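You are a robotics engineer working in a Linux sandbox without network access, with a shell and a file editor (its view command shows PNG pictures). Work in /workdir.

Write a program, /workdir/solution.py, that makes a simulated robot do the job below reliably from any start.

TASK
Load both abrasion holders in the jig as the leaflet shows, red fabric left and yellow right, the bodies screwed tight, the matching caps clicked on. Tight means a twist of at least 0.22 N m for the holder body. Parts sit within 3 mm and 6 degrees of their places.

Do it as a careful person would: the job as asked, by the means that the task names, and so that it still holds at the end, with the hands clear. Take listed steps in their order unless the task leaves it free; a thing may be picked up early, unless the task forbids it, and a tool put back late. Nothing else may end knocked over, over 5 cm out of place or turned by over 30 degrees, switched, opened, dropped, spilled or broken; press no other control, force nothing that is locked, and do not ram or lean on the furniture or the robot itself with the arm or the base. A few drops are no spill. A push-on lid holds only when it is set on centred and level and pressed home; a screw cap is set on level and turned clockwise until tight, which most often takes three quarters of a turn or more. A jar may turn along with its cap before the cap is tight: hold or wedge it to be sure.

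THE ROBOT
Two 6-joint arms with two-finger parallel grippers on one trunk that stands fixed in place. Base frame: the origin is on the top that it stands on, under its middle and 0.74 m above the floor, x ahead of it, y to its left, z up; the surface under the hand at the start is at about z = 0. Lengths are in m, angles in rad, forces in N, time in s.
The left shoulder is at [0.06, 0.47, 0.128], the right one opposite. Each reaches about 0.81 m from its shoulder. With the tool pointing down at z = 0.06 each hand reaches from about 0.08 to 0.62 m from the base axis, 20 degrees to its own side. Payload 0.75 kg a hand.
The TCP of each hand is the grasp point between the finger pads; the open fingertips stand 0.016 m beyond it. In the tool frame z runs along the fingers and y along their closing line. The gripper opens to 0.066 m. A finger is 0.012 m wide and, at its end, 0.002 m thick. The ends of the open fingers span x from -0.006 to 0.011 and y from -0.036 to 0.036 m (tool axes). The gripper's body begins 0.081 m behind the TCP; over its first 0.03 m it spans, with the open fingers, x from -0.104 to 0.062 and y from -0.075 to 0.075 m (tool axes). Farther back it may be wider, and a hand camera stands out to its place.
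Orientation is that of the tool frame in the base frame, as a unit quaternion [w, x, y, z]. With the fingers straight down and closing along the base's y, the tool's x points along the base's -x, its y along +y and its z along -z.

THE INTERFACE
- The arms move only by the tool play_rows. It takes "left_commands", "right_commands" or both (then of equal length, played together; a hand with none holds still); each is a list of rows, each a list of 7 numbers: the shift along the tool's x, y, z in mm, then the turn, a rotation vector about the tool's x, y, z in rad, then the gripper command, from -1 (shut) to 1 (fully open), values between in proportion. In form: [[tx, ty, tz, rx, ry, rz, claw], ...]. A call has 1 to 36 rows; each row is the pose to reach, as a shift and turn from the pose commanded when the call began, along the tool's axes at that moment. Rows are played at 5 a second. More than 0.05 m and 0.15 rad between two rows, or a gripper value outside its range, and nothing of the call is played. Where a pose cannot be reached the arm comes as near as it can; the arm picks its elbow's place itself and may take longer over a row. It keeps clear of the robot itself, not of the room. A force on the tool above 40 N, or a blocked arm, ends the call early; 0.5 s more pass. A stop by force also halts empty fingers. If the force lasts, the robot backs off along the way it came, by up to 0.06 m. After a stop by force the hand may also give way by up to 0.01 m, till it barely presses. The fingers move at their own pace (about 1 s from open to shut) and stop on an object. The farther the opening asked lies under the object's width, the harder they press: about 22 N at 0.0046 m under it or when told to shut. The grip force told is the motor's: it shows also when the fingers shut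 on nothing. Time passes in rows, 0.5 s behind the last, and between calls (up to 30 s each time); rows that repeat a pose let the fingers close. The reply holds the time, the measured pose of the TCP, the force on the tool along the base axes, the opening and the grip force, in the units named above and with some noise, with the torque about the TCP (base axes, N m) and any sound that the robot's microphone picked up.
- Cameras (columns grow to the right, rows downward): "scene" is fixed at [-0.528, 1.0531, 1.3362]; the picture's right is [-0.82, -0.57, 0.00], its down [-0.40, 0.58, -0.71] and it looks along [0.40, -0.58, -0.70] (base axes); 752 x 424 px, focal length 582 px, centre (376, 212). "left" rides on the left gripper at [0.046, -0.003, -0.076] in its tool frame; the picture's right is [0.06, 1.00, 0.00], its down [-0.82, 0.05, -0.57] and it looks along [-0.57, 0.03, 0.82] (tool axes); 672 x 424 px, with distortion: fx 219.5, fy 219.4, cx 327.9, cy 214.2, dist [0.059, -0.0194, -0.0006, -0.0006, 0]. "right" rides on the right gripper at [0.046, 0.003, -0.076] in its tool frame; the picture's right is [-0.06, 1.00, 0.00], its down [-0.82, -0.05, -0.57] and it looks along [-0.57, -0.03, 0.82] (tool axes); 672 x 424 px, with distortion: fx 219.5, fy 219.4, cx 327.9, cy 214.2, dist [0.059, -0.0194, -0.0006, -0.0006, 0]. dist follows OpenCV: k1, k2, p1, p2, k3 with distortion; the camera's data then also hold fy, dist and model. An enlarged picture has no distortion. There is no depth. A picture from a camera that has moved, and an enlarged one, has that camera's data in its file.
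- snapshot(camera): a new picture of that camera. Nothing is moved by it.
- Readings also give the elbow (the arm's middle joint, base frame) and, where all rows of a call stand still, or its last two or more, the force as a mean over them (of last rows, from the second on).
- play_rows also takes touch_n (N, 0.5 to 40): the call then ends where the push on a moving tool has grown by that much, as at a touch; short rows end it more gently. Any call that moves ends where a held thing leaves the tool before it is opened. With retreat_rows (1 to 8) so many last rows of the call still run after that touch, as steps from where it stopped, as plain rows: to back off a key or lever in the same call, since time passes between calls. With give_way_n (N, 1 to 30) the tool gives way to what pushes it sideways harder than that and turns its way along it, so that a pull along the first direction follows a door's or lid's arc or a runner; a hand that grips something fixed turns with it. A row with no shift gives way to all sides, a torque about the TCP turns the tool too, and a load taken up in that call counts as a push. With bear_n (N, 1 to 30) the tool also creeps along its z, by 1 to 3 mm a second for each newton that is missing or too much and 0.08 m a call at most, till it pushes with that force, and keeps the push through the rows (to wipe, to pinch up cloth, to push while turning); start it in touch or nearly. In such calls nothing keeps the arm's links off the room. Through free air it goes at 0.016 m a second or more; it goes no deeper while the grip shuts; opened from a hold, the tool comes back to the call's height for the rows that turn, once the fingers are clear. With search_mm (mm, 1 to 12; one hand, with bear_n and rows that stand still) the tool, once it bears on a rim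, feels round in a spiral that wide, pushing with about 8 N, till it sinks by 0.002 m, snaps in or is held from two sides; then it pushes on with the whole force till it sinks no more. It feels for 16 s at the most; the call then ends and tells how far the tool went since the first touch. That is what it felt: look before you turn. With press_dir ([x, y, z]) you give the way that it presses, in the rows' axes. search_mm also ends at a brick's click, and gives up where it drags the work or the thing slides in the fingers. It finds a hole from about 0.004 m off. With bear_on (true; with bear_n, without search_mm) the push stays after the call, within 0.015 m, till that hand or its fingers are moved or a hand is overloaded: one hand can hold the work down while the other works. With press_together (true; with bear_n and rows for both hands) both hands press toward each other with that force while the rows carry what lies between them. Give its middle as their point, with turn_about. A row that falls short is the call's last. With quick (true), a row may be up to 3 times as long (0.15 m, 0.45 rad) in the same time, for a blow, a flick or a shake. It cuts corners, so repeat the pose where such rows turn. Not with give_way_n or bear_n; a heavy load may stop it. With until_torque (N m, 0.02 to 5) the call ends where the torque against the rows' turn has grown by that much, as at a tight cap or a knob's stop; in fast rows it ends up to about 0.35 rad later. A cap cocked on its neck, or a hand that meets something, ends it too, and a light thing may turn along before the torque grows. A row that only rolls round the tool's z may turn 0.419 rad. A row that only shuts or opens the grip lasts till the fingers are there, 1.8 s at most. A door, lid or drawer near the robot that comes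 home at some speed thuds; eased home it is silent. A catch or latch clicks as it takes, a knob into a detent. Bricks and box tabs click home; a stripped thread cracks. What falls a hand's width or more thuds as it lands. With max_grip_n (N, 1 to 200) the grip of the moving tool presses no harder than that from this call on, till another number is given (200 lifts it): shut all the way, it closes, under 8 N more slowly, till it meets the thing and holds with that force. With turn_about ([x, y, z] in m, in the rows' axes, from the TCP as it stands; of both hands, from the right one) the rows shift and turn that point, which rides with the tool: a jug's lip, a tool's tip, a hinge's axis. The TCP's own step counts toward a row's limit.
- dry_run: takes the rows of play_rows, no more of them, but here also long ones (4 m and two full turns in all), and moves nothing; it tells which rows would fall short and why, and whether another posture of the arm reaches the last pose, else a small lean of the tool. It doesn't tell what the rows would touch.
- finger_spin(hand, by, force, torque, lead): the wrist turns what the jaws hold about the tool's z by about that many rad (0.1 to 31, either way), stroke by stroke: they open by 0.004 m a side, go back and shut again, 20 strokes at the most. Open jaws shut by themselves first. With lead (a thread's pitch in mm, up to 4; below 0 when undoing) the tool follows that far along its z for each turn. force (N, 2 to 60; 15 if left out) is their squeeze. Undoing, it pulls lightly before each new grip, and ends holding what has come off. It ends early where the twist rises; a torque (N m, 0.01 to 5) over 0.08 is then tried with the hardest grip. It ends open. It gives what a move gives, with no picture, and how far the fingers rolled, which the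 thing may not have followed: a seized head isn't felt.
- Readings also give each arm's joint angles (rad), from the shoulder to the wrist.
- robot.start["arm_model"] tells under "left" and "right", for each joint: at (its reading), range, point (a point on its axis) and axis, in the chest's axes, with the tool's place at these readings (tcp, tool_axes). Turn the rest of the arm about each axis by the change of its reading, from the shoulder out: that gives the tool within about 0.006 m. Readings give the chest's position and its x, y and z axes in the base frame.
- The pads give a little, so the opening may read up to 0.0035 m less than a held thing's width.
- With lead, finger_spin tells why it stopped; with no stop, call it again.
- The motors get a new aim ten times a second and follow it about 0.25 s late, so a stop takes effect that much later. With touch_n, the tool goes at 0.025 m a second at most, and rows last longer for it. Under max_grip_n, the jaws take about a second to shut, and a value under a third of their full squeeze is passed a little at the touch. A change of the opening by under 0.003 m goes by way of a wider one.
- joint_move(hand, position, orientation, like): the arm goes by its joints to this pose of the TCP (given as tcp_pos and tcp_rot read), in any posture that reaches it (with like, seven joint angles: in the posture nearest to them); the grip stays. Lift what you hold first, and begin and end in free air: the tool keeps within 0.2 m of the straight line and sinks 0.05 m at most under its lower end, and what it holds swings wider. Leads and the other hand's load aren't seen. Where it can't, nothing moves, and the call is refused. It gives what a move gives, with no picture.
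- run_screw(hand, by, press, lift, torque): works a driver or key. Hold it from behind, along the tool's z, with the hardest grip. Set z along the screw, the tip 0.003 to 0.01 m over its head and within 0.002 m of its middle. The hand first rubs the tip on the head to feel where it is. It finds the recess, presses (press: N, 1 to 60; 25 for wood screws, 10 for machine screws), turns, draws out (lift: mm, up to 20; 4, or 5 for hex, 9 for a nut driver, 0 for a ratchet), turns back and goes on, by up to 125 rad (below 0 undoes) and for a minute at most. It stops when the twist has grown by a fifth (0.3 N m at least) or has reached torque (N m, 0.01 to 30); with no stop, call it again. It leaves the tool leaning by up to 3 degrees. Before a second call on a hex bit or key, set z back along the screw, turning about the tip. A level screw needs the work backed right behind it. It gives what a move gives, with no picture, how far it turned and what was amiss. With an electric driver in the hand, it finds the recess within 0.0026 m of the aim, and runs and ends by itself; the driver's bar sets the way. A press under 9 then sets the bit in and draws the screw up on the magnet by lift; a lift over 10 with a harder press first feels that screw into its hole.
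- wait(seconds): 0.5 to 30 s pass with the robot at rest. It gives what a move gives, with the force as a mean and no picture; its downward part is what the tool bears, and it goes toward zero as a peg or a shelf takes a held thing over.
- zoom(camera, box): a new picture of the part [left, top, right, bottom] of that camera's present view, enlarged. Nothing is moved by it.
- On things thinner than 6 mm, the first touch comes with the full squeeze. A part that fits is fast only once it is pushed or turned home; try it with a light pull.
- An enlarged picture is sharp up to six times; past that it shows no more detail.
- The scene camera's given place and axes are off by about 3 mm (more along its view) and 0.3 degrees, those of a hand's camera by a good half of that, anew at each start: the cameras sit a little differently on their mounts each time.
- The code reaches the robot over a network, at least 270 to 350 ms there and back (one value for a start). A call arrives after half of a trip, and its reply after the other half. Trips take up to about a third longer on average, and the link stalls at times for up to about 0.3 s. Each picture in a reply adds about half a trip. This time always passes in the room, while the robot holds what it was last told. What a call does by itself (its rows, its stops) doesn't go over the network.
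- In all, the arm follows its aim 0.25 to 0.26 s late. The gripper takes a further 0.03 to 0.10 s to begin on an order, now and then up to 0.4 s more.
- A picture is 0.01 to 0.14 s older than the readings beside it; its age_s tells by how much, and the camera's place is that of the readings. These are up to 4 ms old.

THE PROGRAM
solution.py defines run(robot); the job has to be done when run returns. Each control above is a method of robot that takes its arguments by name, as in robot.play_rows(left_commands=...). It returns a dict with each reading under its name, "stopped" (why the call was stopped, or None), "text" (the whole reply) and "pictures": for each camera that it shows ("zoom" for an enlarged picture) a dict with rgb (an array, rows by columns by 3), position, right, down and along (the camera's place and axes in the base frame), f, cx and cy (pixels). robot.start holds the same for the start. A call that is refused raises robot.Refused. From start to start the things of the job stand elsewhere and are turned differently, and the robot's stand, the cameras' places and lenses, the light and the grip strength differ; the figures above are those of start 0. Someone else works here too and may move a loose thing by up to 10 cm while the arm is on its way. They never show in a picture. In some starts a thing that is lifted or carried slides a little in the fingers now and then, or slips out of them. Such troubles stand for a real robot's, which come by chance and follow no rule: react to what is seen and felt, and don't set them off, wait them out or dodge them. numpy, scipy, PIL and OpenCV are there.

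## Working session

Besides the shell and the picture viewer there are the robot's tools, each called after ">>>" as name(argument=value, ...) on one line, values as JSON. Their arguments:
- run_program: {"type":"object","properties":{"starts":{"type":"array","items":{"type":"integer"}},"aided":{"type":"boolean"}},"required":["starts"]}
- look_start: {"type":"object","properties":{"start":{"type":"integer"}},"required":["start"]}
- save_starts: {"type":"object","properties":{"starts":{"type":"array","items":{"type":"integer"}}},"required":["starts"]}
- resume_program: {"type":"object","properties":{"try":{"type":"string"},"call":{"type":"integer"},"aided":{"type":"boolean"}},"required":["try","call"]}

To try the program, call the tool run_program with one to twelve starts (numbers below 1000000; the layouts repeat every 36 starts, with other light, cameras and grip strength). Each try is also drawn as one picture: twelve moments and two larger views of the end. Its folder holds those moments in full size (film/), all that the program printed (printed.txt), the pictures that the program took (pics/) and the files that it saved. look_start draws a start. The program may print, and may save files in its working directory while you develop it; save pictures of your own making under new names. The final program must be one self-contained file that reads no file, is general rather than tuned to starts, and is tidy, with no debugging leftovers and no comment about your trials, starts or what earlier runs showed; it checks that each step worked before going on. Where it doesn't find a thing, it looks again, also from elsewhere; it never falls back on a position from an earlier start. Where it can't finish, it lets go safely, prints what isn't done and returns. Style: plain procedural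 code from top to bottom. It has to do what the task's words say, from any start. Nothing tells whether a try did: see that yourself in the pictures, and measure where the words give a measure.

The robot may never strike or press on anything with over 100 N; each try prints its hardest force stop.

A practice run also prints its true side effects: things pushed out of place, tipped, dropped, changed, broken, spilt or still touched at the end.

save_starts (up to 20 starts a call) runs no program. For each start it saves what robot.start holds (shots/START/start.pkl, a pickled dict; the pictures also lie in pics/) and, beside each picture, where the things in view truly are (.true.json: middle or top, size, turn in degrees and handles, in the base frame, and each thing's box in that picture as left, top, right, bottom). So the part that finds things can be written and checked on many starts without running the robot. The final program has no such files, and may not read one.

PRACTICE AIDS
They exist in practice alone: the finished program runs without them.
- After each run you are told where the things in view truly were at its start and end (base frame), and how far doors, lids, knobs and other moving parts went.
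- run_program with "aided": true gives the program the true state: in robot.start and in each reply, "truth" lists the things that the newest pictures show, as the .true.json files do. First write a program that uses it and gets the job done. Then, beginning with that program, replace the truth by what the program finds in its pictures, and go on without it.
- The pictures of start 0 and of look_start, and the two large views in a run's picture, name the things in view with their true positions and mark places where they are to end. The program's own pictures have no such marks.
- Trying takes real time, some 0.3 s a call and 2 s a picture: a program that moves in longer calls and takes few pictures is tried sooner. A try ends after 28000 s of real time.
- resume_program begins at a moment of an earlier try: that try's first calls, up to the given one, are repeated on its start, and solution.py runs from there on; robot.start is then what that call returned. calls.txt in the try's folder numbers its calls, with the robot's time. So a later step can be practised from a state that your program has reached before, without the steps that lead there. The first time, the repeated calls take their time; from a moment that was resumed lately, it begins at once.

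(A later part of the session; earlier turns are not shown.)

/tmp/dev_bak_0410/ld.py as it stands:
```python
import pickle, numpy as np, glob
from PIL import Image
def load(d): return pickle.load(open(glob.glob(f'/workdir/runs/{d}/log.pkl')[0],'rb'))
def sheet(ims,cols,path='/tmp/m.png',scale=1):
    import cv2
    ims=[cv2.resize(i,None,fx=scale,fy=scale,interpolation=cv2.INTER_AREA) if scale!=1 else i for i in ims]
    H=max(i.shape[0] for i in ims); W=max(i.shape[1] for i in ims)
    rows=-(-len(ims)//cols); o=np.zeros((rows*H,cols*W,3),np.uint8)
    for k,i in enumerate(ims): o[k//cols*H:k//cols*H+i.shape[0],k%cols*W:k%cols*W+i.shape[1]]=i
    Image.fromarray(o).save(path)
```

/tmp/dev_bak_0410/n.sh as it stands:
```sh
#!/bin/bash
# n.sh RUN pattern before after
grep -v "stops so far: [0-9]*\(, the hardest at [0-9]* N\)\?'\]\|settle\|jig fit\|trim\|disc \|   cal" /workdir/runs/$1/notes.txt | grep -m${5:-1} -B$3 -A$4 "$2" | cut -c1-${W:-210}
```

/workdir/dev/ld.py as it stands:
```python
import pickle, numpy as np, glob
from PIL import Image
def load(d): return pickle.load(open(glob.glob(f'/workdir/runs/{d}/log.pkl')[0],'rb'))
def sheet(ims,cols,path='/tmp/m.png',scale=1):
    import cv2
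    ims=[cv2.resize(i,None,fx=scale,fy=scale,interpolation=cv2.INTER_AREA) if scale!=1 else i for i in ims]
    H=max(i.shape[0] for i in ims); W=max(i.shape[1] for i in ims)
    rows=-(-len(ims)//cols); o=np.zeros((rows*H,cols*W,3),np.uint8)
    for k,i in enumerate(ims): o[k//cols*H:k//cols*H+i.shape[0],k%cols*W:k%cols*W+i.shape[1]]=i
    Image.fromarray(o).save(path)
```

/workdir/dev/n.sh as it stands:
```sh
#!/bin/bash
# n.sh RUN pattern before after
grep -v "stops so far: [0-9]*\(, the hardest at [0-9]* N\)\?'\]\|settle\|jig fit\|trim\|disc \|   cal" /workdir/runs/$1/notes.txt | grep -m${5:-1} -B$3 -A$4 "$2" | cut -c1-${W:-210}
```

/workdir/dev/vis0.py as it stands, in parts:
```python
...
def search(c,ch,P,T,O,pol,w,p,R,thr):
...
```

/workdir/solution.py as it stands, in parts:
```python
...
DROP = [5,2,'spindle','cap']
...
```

```bash
cd /workdir/dev; cat p2c.py; ls /workdir/runs/030_start119 | head -40
```

```text
# ---------------------------------------------------------------- finding things

TABLE = (-0.08, 0.62, -0.6, 0.6)            # the part of the table that is searched: x from, to, y from, to
RACK = 0.10                                 # the rack behind the middle of the jig
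RACK_TOP = 0.005
PEDESTALS = (0.165, 0.095, -0.095, -0.165)  # along the rack
PEDESTAL_RADIUS, PEDESTAL_TOP = 0.012, 0.019
SOCKETS = (0.026, -0.026)
LEAFLET = np.array([0.21, 0.12, 0.27])      # half its width, how far its top leans back, its height
# What each thing looks like from above: kind, colour, level of its widest face, and the rings
# (from radius, to radius) that do and do not show that colour.
LOOKS = {
    "nut": ("nut", "yellow", 0.007, (0.016, 0.023), [(0, 0.007), (0.034, 0.04)]),
    "red fabric": ("fabric", "red", 0.002, (0, 0.016), [(0.023, 0.028)]),
    "yellow fabric": ("fabric", "yellow", 0.002, (0, 0.016), [(0.023, 0.028)]),
    "foam": ("foam", "pale", 0.004, (0, 0.016), [(0.023, 0.028)]),
    "insert": ("insert", "pale", 0.006, (0.007, 0.016), [(0.022, 0.026)]),
    "body": ("body", "black", 0.015, (0.013, 0.024), [(0.032, 0.038)]),
    "weight": ("weight", "pale", 0.024, (0.017, 0.024), [(0.03, 0.035)]),
    "red cap": ("cap", "red", 0.011, (0, 0.007), [(0.014, 0.018)]),
    "yellow cap": ("cap", "glossy yellow", 0.011, (0, 0.007), [(0.014, 0.018)]),
}


def colour_of(part):
    return LOOKS[part.name][1] if part.name in LOOKS else "pale"


def ring_kernel(ring, cell):
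    steps = np.arange(-int(ring[1] / cell), int(ring[1] / cell) + 1) * cell
    distance = np.hypot(*np.meshgrid(steps, steps))
    kernel = ((distance >= ring[0]) & (distance <= ring[1])).astype(np.float32)
    return kernel / kernel.sum()


def leaflet_points(leaflet, across, up):
    """Points of the leaflet's face; across runs from -1 to 1 and up from 0 to 1."""
    x, y, yaw = leaflet
    local = np.stack(np.broadcast_arrays(up * LEAFLET[1], across * LEAFLET[0], up * LEAFLET[2]), -1)
    return [x, y, 0] + local @ turn(UP * yaw).T


def find_leaflet(views, jig):
    """Middle and heading of the leaflet's foot: a long pale edge behind the rack. None if there is none."""
    area, cell = (jig[0] + RACK - 0.1, 0.8, -0.5, 0.5), 0.004
    pale = seen = 1e-6
    for view in views:
        prepare(view)
        pale = pale + ground_map(view, view.colours["pale"] * (1 - view.hidden), 0, area, cell)
        seen = seen + ground_map(view, 1 - view.hidden, 0, area, cell)
    pale = (pale / seen - 0.5) * (seen > 0.5)
    length = int(2 * LEAFLET[0] / cell)
    kernel = np.zeros((9, length + 12), np.float32)
    kernel[:4], kernel[5:, 6:-6], kernel[5:7, :4], kernel[5:7, -4:] = -1, 1, -4, -4
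    best = (0.45, None)
    for yaw in np.arange(-0.45, 0.46, 0.015):
        spin = cv2.getRotationMatrix2D((pale.shape[1] / 2, pale.shape[0] / 2), np.degrees(yaw), 1)
        score = cv2.filter2D(cv2.warpAffine(pale, spin, pale.shape[::-1], flags=cv2.INTER_LINEAR | cv2.WARP_INVERSE_MAP),
                             -1, kernel / np.abs(kernel).sum() * 2)
        row, column = np.unravel_index(score.argmax(), score.shape)
        if score[row, column] > best[0]:
            y, x = spin @ [column, row, 1] * cell
            best = (score[row, column], np.array([area[0] + x, area[2] + y, yaw]))
    note('   leaflet', best[0], best[1] * 1000 if best[1] is not None else None)  #dbg
    return best[1]


def cover(view, shapes):
    """Where these shapes, each given by its corners, hide the view."""
    mask = np.zeros(view.rgb.shape[:2], np.float32)
    for shape in shapes:
        local = (shape - view.p) @ view.R
        shape = shape[local[:, 2] > 0.3 * np.linalg.norm(local, axis=1)]
        if len(shape) > 2:
            cv2.fillConvexPoly(mask, cv2.convexHull(project(view, shape).astype(np.int32)), 1)
    return mask


def tiers(part):
    """A part as a stack of cylinders: radius and height of each."""
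    section = SECTIONS[part.kind]
    return [(radius(part.kind) if r == section[:, 0].max() else r, section[section[:, 0] >= r, 1].max())
            for r in np.unique(section[section[:, 0] > 0.004, 0])]


def part_shapes(parts):
    angles = np.linspace(0, 2 * np.pi, 16, endpoint=False)
    return [part.p + np.concatenate([np.c_[r * np.cos(angles), r * np.sin(angles), np.full(16, z)] for z in (0, up)]) @ part.R.T
            for part in parts for r, up in tiers(part)]


def off_leaflet(job, view):
    """Where the view shows neither the fingers nor the leaflet, which has pictures of the parts."""
    if job.leaflet is None:
        return 1 - view.hidden
    across, up = np.meshgrid(np.linspace(-1.02, 1.02, 24), np.linspace(0, 1.05, 16))
    return (1 - view.hidden) * (1 - cover(view, [leaflet_points(job.leaflet, across, up).reshape(-1, 3)]))


def open_mat(job, view):
    """Where the view is not hidden by the fingers and their load, the leaflet or the parts that are off the mat."""
    shapes = part_shapes([part for part in job.parts if part.place not in ("mat", "hand", "lost")] + view.load)
    return off_leaflet(job, view) * (1 - cover(view, shapes))


def is_on_mat(job, p, r):
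    """Whether a thing of radius r can lie on the mat there."""
    x, y = p[:2] - job.jig[:2]
    gaps = [np.hypot(max(abs(x + 0.005) - 0.045, 0), max(abs(y) - 0.095, 0)),
            np.hypot(max(abs(x) - 0.011, 0), max(abs(y) - 0.118, 0)),
            np.hypot(max(abs(x - RACK) - 0.02, 0), max(abs(y) - 0.185, 0)),
            np.linalg.norm(p[:2] - trunk(job)) - 0.05]
    gaps += [np.linalg.norm(p[:2] - shoulder(hand)) - 0.095 for hand in job.hands]
    return min(gaps) > 0.6 * r


def has_its_texture(view, part):
    """A foam disc is plain, while the steel parts of its colour show a stub or a hole."""
    if colour_of(part) != "pale" or part.kind == "spindle":
        return True
    steps = np.linspace(-0.009, 0.009, 11)
    face = np.stack(np.broadcast_arrays(steps, steps[:, None], min(height(part.kind), LOOKS[part.name][2] + 0.001)), -1)
    pixels = project(view, part.p + face.reshape(-1, 3) @ part.R.T)[None]
    tones = sample(view.tones, pixels)[sample(view.hidden, pixels) < 0.1]
    if len(tones) < 60:
        return True
    return (np.percentile(np.linalg.norm(tones - np.median(tones, 0), axis=1), 90) < 0.1) == (part.kind == "foam")


def sightings(job, view, names, middle, reach):
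    """Things round middle that look like one of these names and stand on the mat, each with a score."""
    prepare(view)
    mask, cell, found = open_mat(job, view), 0.002, []
    area = (max(TABLE[0], middle[0] - reach), min(TABLE[1], middle[0] + reach),
            max(TABLE[2], middle[1] - reach), min(TABLE[3], middle[1] + reach))
    for name in names:
        kind, colour, level, inside, outsides = LOOKS[name]
        shown = ground_map(view, np.dstack([view.colours[colour] * mask, mask]), level, area, cell)
        score, free = cv2.filter2D(shown, -1, ring_kernel(inside, cell)).transpose(2, 0, 1)
        for ring in outsides:
            share, known = cv2.filter2D(shown, -1, ring_kernel(ring, cell)).transpose(2, 0, 1)
            score = score - share - 0.5 * np.maximum(1 - known - 0.2, 0)
        score = cv2.GaussianBlur(score * (free > 0.85), (0, 0), 1.0)
        for _ in range(8):
            row, column = np.unravel_index(score.argmax(), score.shape)
            likeness, p = score[row, column], np.array([area[0] + row * cell, area[2] + column * cell, 0])
            if likeness < 0.4:
                break
            cv2.circle(score, (int(column), int(row)), 12, 0, -1)
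            if is_on_mat(job, p, radius(kind)):
                seen = fit_standing(view, placed(kind, p), 0.005)
                seen.name, seen.place, seen.score = name, "mat", likeness + 1.5 * seen.support - 1.3
                seen.aside = np.linalg.norm((seen.p - view.p)[:2])
                seen.likeness = likeness  #dbg
                if has_its_texture(view, seen):
                    found.append(seen)
    return found


def fit_standing(view, part, search):
    """Fit a part that stands upright on a known level."""
    return fit_part([view], placed(part.kind, part.p), np.array([0.01, 0.01, 0.001, 0, 0, 0.02]), search)


def tally(found, wanted):
    """The parts that the sightings bear out best: as many of each name as are wanted, and none in another's room.

    Each is placed by a good sighting from nearly above it, since far ones may be centimetres off.
    """
    def gap(a, b):
        return np.linalg.norm((a.p - b.p)[:2])

    def alike(seen, within):
        return [other for other in found if other.name == seen.name and gap(seen, other) < within]

    found, parts = [seen for seen in found if seen.score > 0], []
    for seen in found:
        seen.votes = sum(other.score for other in alike(seen, 0.01))
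    for voted in sorted(found, key=lambda seen: -seen.votes - seen.score):
        seen = max(alike(voted, 0.03), key=lambda other: other.score - 1.5 * other.aside)
        if voted.votes > 0.45 and sum(part.name == seen.name for part in parts) < wanted.count(seen.name) \
                and all(gap(seen, part) > 0.8 * (radius(seen.kind) + radius(part.kind)) for part in parts):
            parts.append(seen)
    return parts


def disc_poses():
    """The ways a disc can lie on its pedestal or lean against it: its foot from the pedestal's, and its axes."""
    steps = np.arange(-0.012, 0.0121, 0.002)
    poses = [([x, y, PEDESTAL_TOP], np.eye(3)) for x in steps for y in steps if np.hypot(x, y) < 0.0125]
    for angle in np.arange(0, 2 * np.pi, np.pi / 18):
        outward = np.array([np.cos(angle), np.sin(angle), 0])
        for tilt in np.radians(np.arange(23, 64, 4)):
            for ground in (RACK_TOP, 0.0):
                edge = outward * (PEDESTAL_RADIUS + (PEDESTAL_TOP - ground) / np.tan(tilt)) + UP * ground
                R = turn(np.cross(UP, outward) * tilt)
                if (abs(edge[0]) < 0.02) == (ground > 0):
                    poses.append((edge - R @ outward * radius("fabric"), R))
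    return np.array([p for p, _ in poses]), np.array([R for _, R in poses])


DISC_FEET, DISC_AXES = disc_poses()


def discs_on_rack(views, name, pedestal):
    """The lying and the leaning pose at this pedestal that best match the disc's colour in the views, with scores."""
    kind, colour = LOOKS[name][:2]
    angles = np.linspace(0, 2 * np.pi, 16, endpoint=False)
    rings = np.concatenate([np.c_[r * np.cos(angles), r * np.sin(angles), np.full(16, z * height(kind))]
                            for r, z in ((0.009, 1), (0.017, 1), (0.022, 0.5))])
    points = pedestal + DISC_FEET[:, None] + rings @ DISC_AXES.transpose(0, 2, 1)
    shown = free = 0.0
    for view in views:
        prepare(view)
        near = (0.2 / np.linalg.norm(pedestal - view.p)) ** 2
        pixels = project(view, points)
        shown = shown + near * sample(view.colours[colour] * (1 - view.hidden), pixels)
        free = free + near * sample(1 - view.hidden, pixels)
    share = shown / (free + 0.02)
    scores, discs = share[:, :32].mean(1) - share[:, 32:].mean(1), []
    for lying in (True, False):
        best = np.where((DISC_AXES[:, 2, 2] == 1) == lying, scores, -np.inf).argmax()
        disc = placed(kind, pedestal + DISC_FEET[best], DISC_AXES[best])
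        disc.name, disc.place, disc.score, disc.pedestal = name, "rack", scores[best], pedestal
        discs.append(disc)
    return discs


def fit_on_rack(view, disc):
    """Fit a disc that lies on its pedestal or leans against it."""
    slack = 0.06 if disc.R[2, 2] < 0.98 else 0
    return fit_part([view], disc, np.array([0.004, 0.004, 0.0005 + slack / 60, slack, slack, 0]), 0.003)


def rack_parts(job, views, wanted):
    """The wanted discs and spindles that the views show in the rack."""
    parts, names = [], {name for name in wanted if name.endswith(("fabric", "foam"))}
    for y in PEDESTALS if names else ():
        discs = [disc for name in names for disc in discs_on_rack(views, name, job.jig + [RACK, y, 0])]
        disc = max(discs, key=lambda disc: disc.score)
        note('   disc', disc.name, disc.score, (disc.p - disc.pedestal) * 1000, disc.R[:, 2])  #dbg
        if disc.score > 0.4:
            parts.append(disc)
    for y in SOCKETS if "spindle" in wanted else ():
        spindle = placed("spindle", job.jig + [RACK, y, RACK_TOP])
        spindle.name, spindle.place = "spindle", "rack"
        spread = np.array([0.002, 0.002, 0, 0, 0, 0])
        if any(fit_part([view], spindle, spread, 0.002, floor=0.03).support > 0.6 for view in views):
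            parts.append(spindle)
    return parts


def trunk(job):
    return np.mean([hand.calibration[8:10] for hand in job.hands], 0)
calls.txt
ck114.pkl
ck170.pkl
ck221.pkl
ck248.pkl
ck274.pkl
ck295.pkl
ck316.pkl
ck44.pkl
ck65.pkl
film
film.png
log.pkl
notes.txt
pics
printed.txt
solution.py
```

```bash
cd /workdir/dev; W=230 ./n.sh 030_start119 "left the tool" 8 45 1
```

```text
   truth [('steel insert', [-25.0, -67.0], [0.016, 0.034], 0)]
   inspect 315 insert 0.75 [-0.63  0.46 -0.   -0.    0.   -0.  ]
== checkpoint 316 body t 745.3
pick left body [208.11 158.1    0.68] yaw -1.22 -0.0 room 30.48 t 745.3
   seen 318 body 0.81 [-0.69  1.48  0.32] [0. 0. 1.]
   lower [0.37 0.84 0.67]
   gripped body 51.3 33.3 [0.76 0.57 0.44]
set in left body 1 yaw -0.87 0.0 t 768.8
   reply 325 772.6 ['stopped in row 14 (left hand): the held thing left the tool; the commanded pose is now the measured one']
!! trouble the left arm was stopped (stopped in row 14 (left hand): the held thing left the tool; the commanded pose is now the measured one)
   anchor 777.0 [-0.15 -0.99  0.28  1.44  4.99  1.4 ] [  0.04  22.23  20.94  -1.09 -10.4    4.6 ] []
   spot [328, 330, 332] body [383.25 -15.73  29.42] [ 0.93  0.35 -0.14] score 0.41 0.42 [0.41 0.46 0.5 ] 0.66 2
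   spot [328, 330, 332] body [378.84 -22.36  29.17] [1.   0.   0.03] score 0.4 0.43 [0.41 0.43 0.48] 0.66 0
   spot [328, 330, 332] body [380.97 -27.27  19.36] [ 0.34 -0.   -0.94] score 0.38 0.42 [0.37 0.4  0.47] 0.63 12
   spot [337, 340, 343] body [381.94 -17.74  23.22] [-0.94 -0.03 -0.35] score 0.29 0.28 [0.22 0.23 0.45] 0.7 1
   spot [337, 340, 343] body [389.58 -12.93  22.96] [ 0.94 -0.   -0.35] score 0.24 0.25 [0.18 0.23 0.36] 0.67 7
   spot [337, 340, 343] body [377.81 -27.55  29.17] [-0.98  0.   -0.19] score 0.23 0.24 [0.19 0.21 0.36] 0.68 4
survey 14 [('weight', 153, 51, 2.4), ('weight', 435, -445, 1.8), ('body', 162, -210, 1.8), ('yellow cap', 517, 234, 0.9)]
   tight route -15.0
survey 15 [('yellow cap', 516, 235, 3.9), ('weight', 151, 52, 3.6), ('red cap', 509, -280, 3.0), ('body', 162, -210, 3.1), ('weight', 435, -445, 1.8)]
   spot [376, 363, 378] body [377.84  -6.82  36.61] [0.99 0.01 0.13] score 0.67 0.7 [0.3  0.69 0.7 ] 0.57 10
   spot [376, 363, 378] body [378.82 -18.58  29.95] [0.99 0.01 0.12] score 0.65 0.71 [0.47 0.58 0.72] 0.67 0
   spot [376, 363, 378] body [379.46  -9.9   27.13] [0.99 0.08 0.1 ] score 0.64 0.64 [0.41 0.61 0.71] 0.59 1
   spot [387, 390, 393] body [382.08 -12.29  22.26] [-0.95 -0.01 -0.31] score 0.44 0.37 [0.21 0.34 0.66] 0.68 2
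   spot [387, 390, 393] body [377.23  -2.42  31.41] [ 0.98 -0.    0.19] score 0.35 0.31 [0.13 0.21 0.59] 0.65 12
   spot [387, 390, 393] body [382.   -13.75  21.32] [-0.88 -0.01 -0.48] score 0.27 0.23 [0.22 0.24 0.43] 0.7 0
found body loose [382.08 -12.29  22.26] [-0.95 -0.01 -0.31] []
!! trouble the body cannot be gripped as it lies
   spot [399, 401, 403] body [383.29 -14.56  20.02] [-0.96 -0.01 -0.29] score 0.56 0.42 [0.25 0.63 0.68] 0.67 0
   spot [399, 401, 403] body [382.82 -20.52  23.59] [-0.94 -0.14 -0.32] score 0.41 0.35 [0.27 0.48 0.51] 0.62 9
   spot [399, 401, 403] body [387.8  -22.44  23.09] [ 0.97  0.12 -0.19] score 0.36 0.35 [0.29 0.31 0.52] 0.65 3
   spot [407, 410, 413] body [382.37 -21.52  22.96] [-0.94  0.01 -0.33] score 0.33 0.27 [0.2  0.31 0.5 ] 0.72 1
   spot [407, 410, 413] body [379.94 -22.59  26.25] [-0.99 -0.01 -0.17] score 0.28 0.25 [0.2  0.35 0.36] 0.68 6
   spot [407, 410, 413] body [389.63 -16.83  37.79] [ 1.   -0.01 -0.01] score 0.26 0.25 [0.16 0.26 0.39] 0.69 3
found body loose [382.37 -21.52  22.96] [-0.94  0.01 -0.33] []
!! trouble the body cannot be gripped as it lies
   spot [419, 421, 423] body [383.9  -18.9   17.44] [-0.96 -0.01 -0.29] score 0.58 0.44 [0.26 0.58 0.74] 0.68 0
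   spot [419, 421, 423] body [384.77 -22.22  22.7 ] [-0.97  0.11 -0.2 ] score 0.45 0.35 [0.26 0.4  0.64] 0.62 11
   spot [419, 421, 423] body [382.58  -0.83  22.93] [1.   0.01 0.02] score 0.39 0.39 [0.17 0.48 0.7 ] 0.64 2
   spot [427, 430, 433] body [380.97 -21.5   28.29] [-0.95 -0.01 -0.31] score 0.35 0.31 [0.17 0.21 0.59] 0.71 2
   spot [427, 430, 433] body [379.99 -22.03  25.5 ] [-0.98 -0.   -0.17] score 0.27 0.24 [0.22 0.34 0.35] 0.71 0
   spot [427, 430, 433] body [389.58 -24.88  35.9 ] [ 1.    0.01 -0.03] score 0.25 0.28 [0.21 0.23 0.38] 0.71 1
found body loose [380.97 -21.5   28.29] [-0.95 -0.01 -0.31] []
!! trouble the body cannot be gripped as it lies
   spot [439, 441, 443] body [383.53 -17.51  18.02] [-0.95 -0.   -0.3 ] score 0.6 0.46 [0.28 0.57 0.76] 0.68 0
   spot [439, 441, 443] body [384.44 -19.85  20.11] [-0.98  0.02 -0.19] score 0.46 0.31 [0.28 0.52 0.6 ] 0.62 12
   spot [439, 441, 443] body [387.25 -24.28  20.79] [ 0.98 -0.   -0.18] score 0.44 0.47 [0.27 0.33 0.74] 0.64 1
   spot [447, 450, 453] body [380.98 -23.94  28.13] [-0.95  0.   -0.31] score 0.42 0.31 [0.2  0.33 0.64] 0.71 1
   spot [447, 450, 453] body [380.11 -22.08  24.89] [-0.99 -0.   -0.17] score 0.29 0.25 [0.23 0.37 0.37] 0.68 5
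   spot [447, 450, 453] body [386.67  -4.22  26.59] [ 0.17 -0.01  0.98] score 0.25 0.23 [0.14 0.27 0.36] 0.69 3
found body loose [380.98 -23.94  28.13] [-0.95  0.   -0.31] []
!! trouble the body cannot be gripped as it lies
   spot [459, 461, 463] body [383.72 -18.62  17.78] [-0.96 -0.   -0.3 ] score 0.6 0.45 [0.3  0.59 0.75] 0.66 0
   spot [459, 461, 463] body [387.44 -23.74  21.36] [ 0.98 -0.01 -0.19] score 0.45 0.46 [0.26 0.32 0.76] 0.64 3
```

```bash
cd /workdir/dev; python show.py 030_start119 328 330 332 plain full >/dev/null; ls /tmp/m.png; cat show.py | head -60; cat off.py
```

```text
/tmp/m.png
"""show.py RUN idx... [full]: pictures with the fits made in them (start pose red, fit cyan; last two fits)"""
from off import *
import cv2
S=lib('p1.py','p2a.py','p2b.py')
L=load(sys.argv[1])['log']; ims=[]
sel=sys.argv[2:]; full='full' in sel; plain='plain' in sel
for i in [int(a) for a in sel if a.isdigit()]:
    e=L[i]; v,h=getview(e); fits=[] if plain else e.get('fits',[])
    im=(255*(v.rgb/255)**.8).astype('u1'); k=1 if full else 2
    im=cv2.resize(im,None,fx=k,fy=k,interpolation=cv2.INTER_CUBIC); c=np.array(im.shape[1::-1])/2
    if fits:
        f=max(fits,key=lambda f:f['fit'].support) if not full else None
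        for f in ([f] if f else fits):
            v.p,v.R=f['pose']; part=f['fit']; P,_=S.part_edges(part,v.p,f['args'][2]); W=part.p+P@part.R.T; U=S.project(v,W[W[:,2]>f['args'][5]])*k
            for q in U: cv2.circle(im,(int(q[0]),int(q[1])),k-1,(0,255,255),-1)
            if len(U): c=U.mean(0)
    if not full:
        if v.focus[0]>240: im=cv2.resize(im,None,fx=480/im.shape[0],fy=480/im.shape[0],interpolation=cv2.INTER_AREA); c=np.array(im.shape[1::-1])/2
        x=int(np.clip(c[0],240,im.shape[1]-240)); y=int(np.clip(c[1],240,im.shape[0]-240)); im=im[y-240:y+240,x-240:x+240]
    im=np.ascontiguousarray(im); cv2.putText(im,str(i),(5,25),0,.9,(255,255,0),2); ims.append(im)
sheet(ims,min(len(ims),2 if full else 4),scale=1 if full else .8)
"""offline helpers"""
import os; os.environ['OMP_NUM_THREADS']='1'; os.environ['OPENBLAS_NUM_THREADS']='1'
import sys,glob,json
from ld import *
import types
def lib(*files):
    m=types.ModuleType('sol'); src=''.join(open('/workdir/dev/'+f).read() for f in files); open('/tmp/sol_dev.py','w').write(src)
    exec(compile(src,'/tmp/sol_dev.py','exec'),m.__dict__); return m
from types import SimpleNamespace as NS
def getview(e):
    import cv2
    v=NS(**e['view']); v.rgb=(v.rgb if v.rgb.ndim==3 else cv2.imdecode(v.rgb,1)).astype('f4'); v.index=-1; h=NS(**e['hand']); h.views=[]; return v,h
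def truth(s):
    T={}
    for f in glob.glob(f'/workdir/shots/{s}/pics/*.true.json'):
        for t in json.load(open(f))['things']: T[(t['name'],tuple(t['centre']))]=t
    return list(T.values())
def overlay(S,v,parts,k=2,size=330,gamma=.6,others=()):
    import cv2
    im=(255*(v.rgb/255)**gamma).astype('u1'); im=cv2.resize(im,None,fx=k,fy=k,interpolation=cv2.INTER_CUBIC)
    for part,col in zip(parts,[(255,0,0),(0,255,255),(255,0,255),(0,0,255)]*5):
        P,_=S.part_edges(part,v.p,others); U=S.project(v,part.p+P@part.R.T)*k
        for q in U: cv2.circle(im,(int(q[0]),int(q[1])),1,col,-1)
    x,y=(S.project(v,parts[0].p+parts[0].R[:,2]*S.height(parts[0].kind)/2)*k).astype(int)
    if size is None: return im
    x=int(np.clip(x,size,im.shape[1]-size)); y=int(np.clip(y,size,max(size,im.shape[0]-size)))
    return im[y-size:y+size,x-size:x+size]
```

View /tmp/m.png

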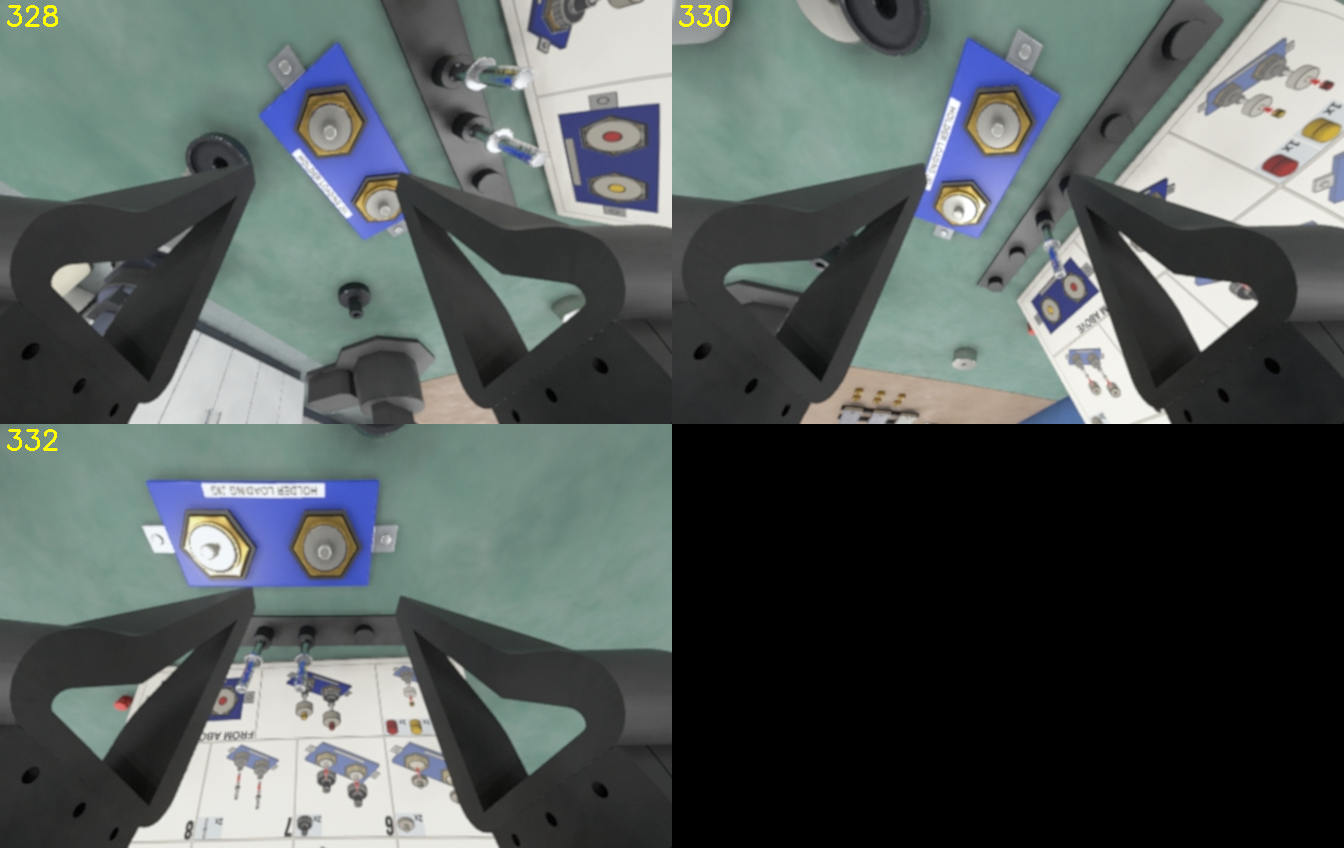

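```bash
cd /workdir/dev; cat > /tmp/t.py <<'E'
from off import *
L=load('030_start119')['log']
for i in range(320,386):
    e=L[i]
    if 'view' in e: print(i, np.round(e['view']['p']*1000), np.round(e['view']['focus'][0]))
    elif e.get('kind')=='move' and i<328: print(i,'move',np.round(e['pose'][0]*1000), e['r']['t'])
    elif e.get('kind')=='find': print(i,'find',e['views'],e['spot'])
E
PYTHONPATH=.:$PYTHONPATH python /tmp/t.py; grep -n "truth\|body" /workdir/runs/030_start119/printed.txt | head
```

```text
320 move [208. 159.  28.] 763.3
321 move [208. 159.  22.] 764.7
322 move [209. 159.  22.] 766.7
323 move [207. 163.  43.] 768.8
324 move [283.  26.  85.] 772.6
325 move [283.  26.  85.] 773.9
326 move [283.  28. 129.] 775.9
327 move [283.  29. 149.] 781.6
328 [313.  68. 227.] 220.0
330 [262.  72. 229.] 220.0
332 [235.  30. 230.] 220.0
333 find [328, 330, 332] [0.28234451 0.02634164 0.02049813]
336 [321.  -9. 203.] 220.0
337 [321.  -9. 202.] 668.0
339 [346. -69. 206.] 220.0
340 [346. -70. 207.] 667.0
342 [415. -75. 203.] 220.0
343 [416. -75. 202.] 667.0
344 find [337, 340, 343] [ 0.38325392 -0.01573275  0.02942306]
346 [  38. -219.  341.] 220.0
348 [ 164. -266.  344.] 220.0
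350 [ 258. -280.  341.] 220.0
352 [ 389. -279.  340.] 220.0
355 [ 34. 221. 343.] 220.0
357 [161. 267. 344.] 220.0
359 [251. 280. 343.] 220.0
361 [382. 279. 343.] 220.0
363 [324. 134. 282.] 220.0
365 [196. 129. 278.] 220.0
367 [101. 297. 278.] 220.0
369 [203. 316. 278.] 220.0
371 [336. 320. 273.] 220.0
373 [392. 291. 292.] 220.0
376 [ 330. -132.  270.] 220.0
378 [ 199. -126.  275.] 220.0
380 [ 105. -297.  276.] 220.0
382 [ 338. -322.  272.] 220.0
384 [ 398. -289.  291.] 220.0
1:Stopped: the body cannot be gripped as it lies
2:Not done in the red holder: body, spindle, weight, red cap
3:Not done in the yellow holder: body, spindle, weight, yellow cap
4:t 1853.2 cpu 618 MB 671 [4, 4] ['the left arm was stopped (stopped in row 14 (le', 'the body cannot be gripped as it lies', 'the body cannot be gripped as it lies', 'the body cannot be gripped as it lies', 'the body cannot be gripped as it lies', 'the body cannot be gripped as it lies', 'the body is not where it was', 'the body cannot be gripped as it lies']
```

```bash
cd /workdir/dev; python show.py 030_start119 365 367 357 378 plain full >/dev/null; grep -n "^ *3[12][0-9] " /workdir/runs/030_start119/calls.txt | cut -c1-200 | head -5;  head -3 /workdir/runs/030_start119/calls.txt | cut -c1-200
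```

```text
310:310 738.1 s play_rows
311:311 738.5 s snapshot
312:312 739.1 s zoom
313:313 741.5 s play_rows
314:314 743.4 s play_rows
1 1.0 s joint_move
2 4.3 s play_rows
3 5.3 s joint_move
```

View /tmp/m.png

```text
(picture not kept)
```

```bash
cd /workdir
cat > /tmp/t.py <<'E'
import glob,re,os
for f in sorted(glob.glob('/workdir/runs/0[23]*/notes.txt')):
    if int(f.split('/')[3][:3])<26: continue
    L=open(f).read().split('\n'); best=None; prev=None
    for i,l in enumerate(L):
        if l.startswith('   spot'):
            key=l.split(']')[0]
            if key!=prev: wide=best; best=l; prev=key
        if l.startswith('found'):
            g=lambda s: re.search(r'score (\S+) (\S+)',s).groups() if s else None
            print(f.split('/')[3], g(wide), g(best), re.sub(r'\s+',' ',l)[6:130])
E
python /tmp/t.py | awk '{k=$1; c[k]++; if (c[k]<=5) print}' | cut -c1-190 | head -90; cat dev/dbg.py
```

```text
026_start72 ('0.91', '0.91') ('0.85', '0.85') red cap mat [163.44 -16.39 7.95] [0. 0. 1.] [([0.167, -0.012, 0.008], 0)]
026_start72 ('0.6', '0.72') ('0.53', '0.61') spindle loose [ 214.38 -132.97 22.08] [-0.6 -0.7 -0.39] [([0.262, 0.01, 0.084], 0), ([0.218, -0.128, 0.023], 114)]
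026_start72 ('0.53', '0.74') ('0.49', '0.5') spindle loose [567.39 -4.36 52.74] [-0.49 -0.51 0.7 ] []
026_start72 ('0.78', '0.78') ('0.41', '0.44') spindle loose [530.3 43.87 61.31] [-0.66 -0.65 0.38] []
026_start72 ('0.48', '0.65') ('0.59', '0.61') spindle loose [507.67 5.59 68.1 ] [-0.49 0.51 0.71] []
026_start73 ('0.59', '0.67') ('0.48', '0.56') spindle loose [352.24 43.45 15.47] [-0.43 -0.85 -0.29] [([0.343, 0.04, 0.019], 108), ([0.362, 0.034, 0.051], 0)]
026_start74 ('0.77', '0.88') ('0.75', '0.75') nut mat [362.11 216.88 6.95] [0. 0. 1.] [([0.35, 0.219, 0.007], 0)]
026_start74 ('0.62', '0.66') ('0.5', '0.57') spindle loose [231.24 -6.33 22.13] [-0.57 0.72 -0.39] [([0.219, -0.004, 0.023], 114), ([0.362, -0.116, 0.051], 0)]
026_start75 ('0.9', '0.92') ('0.84', '0.85') red cap mat [ 140.1 -347.79 7.95] [0. 0. 1.] [([0.14, -0.326, 0.008], 0)]
026_start77 ('0.85', '0.86') ('0.6', '0.73') yellow cap mat [167.45 -84.79 7.95] [0. 0. 1.] [([0.263, 0.01, 0.128], 0), ([0.152, -0.099, 0.008], 0)]
026_start78 ('0.69', '0.71') ('0.48', '0.58') spindle loose [359.58 -7.22 24.74] [-0.29 -0.88 0.38] [([0.262, 0.11, 0.084], 0), ([0.362, -0.017, 0.026], 69)]
026_start78 ('0.57', '0.62') ('0.42', '0.5') spindle loose [ 130.79 -101. 7.49] [1. 0.01 0.03] [([0.132, -0.109, 0.009], 85)]
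026_start79 ('0.93', '0.95') ('0.7', '0.72') nut loose [272.07 -91.81 11.3 ] [-0.01 -0.16 0.99] [([0.264, -0.107, 0.012], 10)]
026_start79 ('0.71', '0.76') ('0.52', '0.63') red cap loose [151.7 17.15 8.32] [-0.94 -0.34 0.05] [([0.144, 0.002, 0.009], 86)]
026_start80 ('0.65', '0.76') ('0.53', '0.71') spindle loose [342.47 -14.59 49.83] [0.01 0. 1. ] [([0.345, -0.01, 0.051], 0), ([0.362, -0.066, 0.051], 0)]
026_start80 ('0.85', '0.86') ('0.63', '0.75') yellow cap mat [147.27 -37.64 7.95] [0. 0. 1.] [([0.262, 0.01, 0.128], 0), ([0.15, -0.034, 0.008], 0)]
027_start83 ('0.86', '0.76') ('0.74', '0.75') nut mat [167.47 -38.49 6.95] [0. 0. 1.] [([0.262, 0.01, 0.015], 0), ([0.147, -0.056, 0.007], 0)]
027_start83 ('0.92', '0.88') ('0.78', '0.66') yellow cap mat [179.81 122.01 7.95] [0. 0. 1.] [([0.262, 0.01, 0.128], 0), ([0.159, 0.105, 0.008], 0)]
027_start84 ('0.78', '0.86') ('0.75', '0.75') nut mat [192.82 193.28 6.95] [0. 0. 1.] [([0.197, 0.2, 0.007], 0)]
027_start85 ('0.64', '0.83') ('0.82', '0.74') body mat [269.25 432.89 20.5 ] [0. 0. 1.] [([0.277, 0.444, 0.021], 0)]
027_start86 ('0.8', '0.75') ('0.76', '0.58') body mat [ 214.37 -423.8 20.5 ] [0. 0. 1.] [([0.213, -0.432, 0.021], 0)]
027_start87 ('0.75', '0.64') ('0.73', '0.57') nut mat [105.09 -80.31 6.95] [0. 0. 1.] [([0.092, -0.082, 0.007], 0)]
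027_start87 ('0.85', '0.85') ('0.67', '0.63') weight mat [ 279.21 -491.14 11.8 ] [0. 0. 1.] [([0.267, -0.499, 0.012], 0)]
028_start108 ('0.71', '0.72') ('0.63', '0.63') insert mat [ 161.21 -172.59 9.2 ] [0. 0. 1.] [([0.165, -0.166, 0.009], 0)]
029_start112 ('0.85', '0.83') ('0.65', '0.65') insert mat [249.3 170.98 9.2 ] [0. 0. 1.] [([0.246, 0.166, 0.009], 0)]
029_start112 ('0.55', '0.81') ('0.51', '0.81') spindle loose [285.84 9.55 78.3 ] [0. 0. 1.] [([0.283, 0.005, 0.079], 0), ([0.362, -0.066, 0.051], 0)]
029_start112 ('0.9', '0.88') ('0.88', '0.82') red cap mat [ 139.44 -142.32 7.95] [0. 0. 1.] [([0.137, -0.147, 0.008], 0), ([0.126, -0.017, 0.008], 0)]
029_start113 ('0.65', '0.79') ('0.49', '0.76') spindle loose [351.89 0.64 45.09] [ 0.01 -0. 1. ] [([0.333, -0.01, 0.046], 0), ([0.362, -0.066, 0.051], 0)]
029_start113 ('0.87', '0.87') ('0.86', '0.82') red cap loose [347.4 84.31 7.17] [-0.02 1. 0.06] [([0.329, 0.073, 0.009], 86)]
029_start114 ('0.8', '0.84') ('0.73', '0.74') nut mat [281.41 381.45 6.95] [0. 0. 1.] [([0.281, 0.369, 0.007], 0)]
029_start114 ('0.56', '0.6') ('0.46', '0.5') spindle loose [352.13 147.8 13.26] [ 0.99 -0.01 -0.11] [([0.363, 0.135, 0.013], 82), ([0.362, 0.034, 0.051], 0)]
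029_start114 ('0.62', '0.59') ('0.39', '0.45') spindle loose [292.87 263.43 7.63] [-1. -0.05 -0.04] [([0.293, 0.25, 0.008], 86)]
029_start114 ('0.65', '0.68') ('0.5', '0.55') spindle loose [276.95 262.49 8.8 ] [ 1. -0.01 0.04] [([0.276, 0.25, 0.009], 85)]
029_start114 ('0.91', '0.91') ('0.83', '0.8') red cap mat [230.84 -35.17 7.95] [0. 0. 1.] [([0.231, -0.048, 0.008], 0)]
029_start115 ('0.86', '0.83') ('0.86', '0.79') red cap loose [ 191.66 -261.95 8.85] [0.98 0.19 0.01] [([0.182, -0.277, 0.009], 90)]
029_start115 ('0.87', '0.82') ('0.88', '0.84') red cap loose [ 191.98 -137.59 8.18] [ 1. 0.01 -0. ] [([0.184, -0.153, 0.009], 90)]
029_start115 ('0.87', '0.77') ('0.86', '0.78') red cap loose [ 193.67 -137.64 7.04] [1. 0.03 0. ] [([0.185, -0.153, 0.009], 90)]
029_start115 ('0.88', '0.79') ('0.86', '0.83') red cap loose [ 191.93 -137.85 8.16] [ 1. 0. -0.01] [([0.184, -0.153, 0.009], 90)]
029_start115 ('0.9', '0.87') ('0.84', '0.82') red cap loose [ 191.63 -137.55 8.11] [1. 0.05 0.06] [([0.184, -0.153, 0.009], 86)]
029_start72 ('0.94', '0.91') ('0.88', '0.84') red cap loose [177.82 58.29 7.47] [-0. -0.01 -1. ] [([0.181, 0.062, 0.008], 180), ([0.151, 0.18, 0.008], 0)]
029_start72 ('0.6', '0.72') ('0.47', '0.7') spindle loose [359.41 -69.82 49.88] [0. 0.01 1. ] [([0.262, 0.01, 0.084], 0), ([0.362, -0.066, 0.051], 0)]
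029_start72 ('0.52', '0.77') ('0.46', '0.7') spindle loose [319.7 -79.82 45.57] [0. 0. 1.] [([0.262, 0.01, 0.084], 0), ([0.322, -0.076, 0.046], 0)]
029_start72 ('0.9', '0.82') ('0.87', '0.83') red cap loose [285.47 120.92 8.14] [1. 0.03 0.05] [([0.288, 0.125, 0.009], 86), ([0.151, 0.18, 0.008], 0)]
029_start73 ('0.93', '0.93') ('0.86', '0.84') red cap mat [322. -15.67 7.95] [0. 0. 1.] [([0.313, -0.02, 0.008], 0)]
029_start73 ('0.6', '0.69') ('0.51', '0.56') spindle loose [253.88 72.6 16.65] [-0.9 -0.44 -0.09] [([0.246, 0.069, 0.017], 92), ([0.362, 0.034, 0.051], 0)]
029_start74 ('0.87', '0.88') ('0.71', '0.72') nut loose [ 259.19 -450. 11.47] [-0.15 -0.11 0.98] [([0.246, -0.449, 0.012], 11)]
029_start74 ('0.63', '0.76') ('0.48', '0.74') spindle loose [321.24 -53.19 45.58] [ 0. -0. 1.] [([0.309, -0.051, 0.046], 0), ([0.362, -0.116, 0.051], 0)]
029_start74 ('0.23', '0.73') ('0.64', '0.56') yellow cap loose [ 89.06 -105.48 9.38] [-0.91 0.42 -0.01] [([0.078, -0.103, 0.009], 86)]
029_start74 ('0.89', '0.85') ('0.85', '0.79') yellow cap loose [ 128.81 -137.27 9.67] [-1. -0.04 -0.06] [([0.117, -0.135, 0.009], 86)]
029_start74 ('0.88', '0.81') ('0.84', '0.79') yellow cap loose [ 130.1 -137.82 9.16] [-1. -0.04 -0.02] [([0.118, -0.136, 0.009], 90)]
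029_start78 ('0.26', '0.83') ('0.82', '0.73') red cap loose [173.4 -56.57 8.69] [-0.31 0.95 0.02] [([0.177, -0.07, 0.009], 90)]
029_start78 ('0.65', '0.75') ('0.5', '0.71') spindle loose [359.15 98.94 50.6 ] [ 0. -0. 1.] [([0.362, 0.086, 0.051], 0), ([0.362, 0.034, 0.051], 0)]
029_start78 ('0.89', '0.86') ('0.92', '0.86') red cap loose [104.92 137.32 9.39] [ 1. 0. -0.02] [([0.108, 0.124, 0.009], 90), ([0.125, 0.224, 0.008], 0)]
030_start114 ('0.55', '0.72') ('0.49', '0.77') spindle loose [131.23 87.5 45.83] [0. 0. 1.] [([0.131, 0.074, 0.046], 0)]
030_start114 ('0.88', '0.83') ('0.68', '0.71') weight mat [ 387.03 -172.94 11.8 ] [0. 0. 1.] [([0.386, -0.187, 0.012], 0)]
030_start114 ('0.9', '0.88') ('0.95', '0.85') red cap loose [287.49 59.91 15.8 ] [-0.82 0.58 0. ] [([0.288, 0.047, 0.017], 90)]
030_start114 ('0.91', '0.89') ('0.88', '0.81') red cap loose [287.55 59.85 15.33] [-0.82 0.57 0. ] [([0.288, 0.047, 0.017], 90)]
030_start114 ('0.91', '0.89') ('0.87', '0.79') red cap loose [287.54 59.94 15.3 ] [-0.81 0.58 0. ] [([0.288, 0.047, 0.017], 90)]
030_start115 ('0.47', '0.71') ('0.46', '0.72') spindle loose [319.88 50.65 50.67] [ 0. -0. 1.] [([0.312, 0.036, 0.051], 0), ([0.312, -0.016, 0.051], 0)]
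030_start115 ('0.85', '0.85') ('0.88', '0.87') red cap loose [ 196.2 -286.02 8.72] [-0.74 -0.68 -0.01] [([0.186, -0.301, 0.009], 90)]
030_start115 ('0.91', '0.8') ('0.83', '0.55') red cap loose [109.3 -54.57 8.52] [-0.18 -0.98 0.01] [([0.1, -0.067, 0.009], 90)]
030_start115 ('0.92', '0.8') ('0.78', '0.51') red cap loose [104.97 -77.18 7.01] [ 0.16 -0.99 0.01] [([0.096, -0.091, 0.009], 90)]
030_start116 ('0.59', '0.86') ('0.59', '0.83') spindle loose [256.55 -94.27 83.97] [ 0. -0. 1.] [([0.262, 0.01, 0.084], 0), ([0.262, -0.09, 0.084], 0)]
030_start116 ('0.92', '0.88') ('0.9', '0.85') red cap mat [ 282.42 -263.04 7.95] [0. 0. 1.] [([0.291, -0.259, 0.008], 0)]
030_start117 ('0.55', '0.65') ('0.49', '0.53') spindle loose [297.03 73.2 16.47] [-0.96 -0.2 0.2 ] [([0.294, 0.077, 0.016], 76), ([0.362, 0.034, 0.051], 0)]
030_start117 ('0.76', '0.77') ('0.51', '0.55') spindle loose [135.68 163.04 8.07] [ 0.23 -0.97 0.04] [([0.132, 0.169, 0.009], 85)]
030_start117 ('0.97', '0.96') ('0.91', '0.87') red cap mat [181.57 -0.1 7.95] [0. 0. 1.] [([0.179, 0.005, 0.008], 0)]
030_start118 ('0.54', '0.67') ('0.74', '0.75') nut mat [ 229.65 -275.2 6.95] [0. 0. 1.] [([0.209, -0.276, 0.007], 0)]
030_start118 ('0.71', '0.71') ('0.62', '0.65') insert mat [246.66 -59.25 9.2 ] [0. 0. 1.] [([0.226, -0.061, 0.009], 0)]
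030_start118 ('0.59', '0.63') ('0.48', '0.51') body loose [290.01 -77.5 19.49] [ 0.7 0.52 -0.49] [([0.269, -0.08, 0.02], 121)]
030_start118 ('0.71', '0.71') ('0.61', '0.56') body loose [195.8 105.23 20.46] [-0.78 0.36 -0.51] [([0.262, 0.11, 0.037], 0), ([0.174, 0.104, 0.02], 121)]
030_start118 ('0.81', '0.77') ('0.55', '0.58') body loose [165.85 73.08 22.13] [-0.09 0.86 -0.5 ] [([0.262, 0.11, 0.037], 0), ([0.144, 0.071, 0.02], 121)]
030_start119 ('0.77', '0.59') ('0.73', '0.74') nut mat [169.63 -37.95 6.95] [0. 0. 1.] [([0.262, 0.01, 0.015], 0), ([0.146, -0.055, 0.007], 0)]
030_start119 ('0.67', '0.7') ('0.44', '0.37') body loose [382.08 -12.29 22.26] [-0.95 -0.01 -0.31] []
030_start119 ('0.56', '0.42') ('0.33', '0.27') body loose [382.37 -21.52 22.96] [-0.94 0.01 -0.33] []
030_start119 ('0.58', '0.44') ('0.35', '0.31') body loose [380.97 -21.5 28.29] [-0.95 -0.01 -0.31] []
030_start119 ('0.6', '0.46') ('0.42', '0.31') body loose [380.98 -23.94 28.13] [-0.95 0. -0.31] []
030_start120 ('0.93', '0.9') ('0.78', '0.73') yellow cap loose [345.13 16.93 11.62] [-0.06 -0.15 -0.99] [([0.351, 0.016, 0.013], 180)]
030_start120 ('0.97', '0.91') ('0.73', '0.71') yellow cap loose [347.47 17.16 11.28] [ 0.12 -0.17 -0.98] [([0.262, 0.01, 0.128], 0), ([0.352, 0.017, 0.013], 180)]
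030_start120 ('0.98', '0.92') ('0.92', '0.86') yellow cap loose [347.96 19.23 11.26] [-0. 0.01 -1. ] [([0.262, 0.01, 0.128], 0), ([0.354, 0.017, 0.013], 180)]
030_start121 ('0.92', '0.91') ('0.87', '0.84') red cap loose [364.24 51.57 11.62] [-0.01 0. 1. ] [([0.37, 0.063, 0.013], 0)]
import copy, os  #dbg
class Counting:  #dbg
    def __init__(s, r, n=0): s.r, s.n, s.start, s.Refused, s.t = r, n, r.start, r.Refused, 0  #dbg
    def __getattr__(s, k):  #dbg
        def f(**a):  #dbg
            s.n += 1; r = getattr(s.r, k)(**a); s.t = r.get('t', s.t); s.last = r  #dbg
            if 'truth' in r and r['truth']: s.truth = r['truth']  #dbg
            return r  #dbg
        return f  #dbg
def checkpoint(job, label):  #dbg
    robot = job.hands[0].robot; note('== checkpoint', robot.n, label, 't', robot.t)  #dbg
    for h in job.hands: h.robot = None; h.glimpses = []  #dbg
    pickle.dump(job, open(f'ck{robot.n}.pkl', 'wb')); dump(robot, False)  #dbg
    for h in job.hands: h.robot = robot  #dbg
def restore(robot, path):  #dbg
    job = pickle.load(open(path, 'rb')); robot.n = int(path.split('ck')[-1][:-4])  #dbg
    for h in job.hands: h.robot = robot  #dbg
    return job  #dbg
def maybe_drop(job, hand, aims):  #dbg
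    if not DROP or not hand.load: return  #dbg
    if not hasattr(job, 'rng'):  #dbg
        job.rng = np.random.default_rng(int(abs(job.jig[0] + job.jig[1]) * 1e6) + int(abs(hand.calibration[0]) * 1e6) + DROP[0])  #dbg
        job.drops = list(job.rng.choice(DROP[2:], DROP[1], replace=False))  #dbg
    if hand.load.kind in job.drops and job.rng.random() < 0.7:  #dbg
        job.drops.remove(hand.load.kind); k = int(job.rng.integers(1, len(aims) + 1))  #dbg
        drive(hand, aims[:k]); hand.opening = min(hand.width + 0.008, OPEN); play(hand, commands_for(hand, aims[k:k + 3] or aims[-1:]) * 1); play(hand, [hand.command] * 2)  #dbg
        note('!! DROP', hand.load.name, load_pose(hand).p * 1000); set_opening(hand, 0.0); raise Trouble('dropped')  #dbg
```

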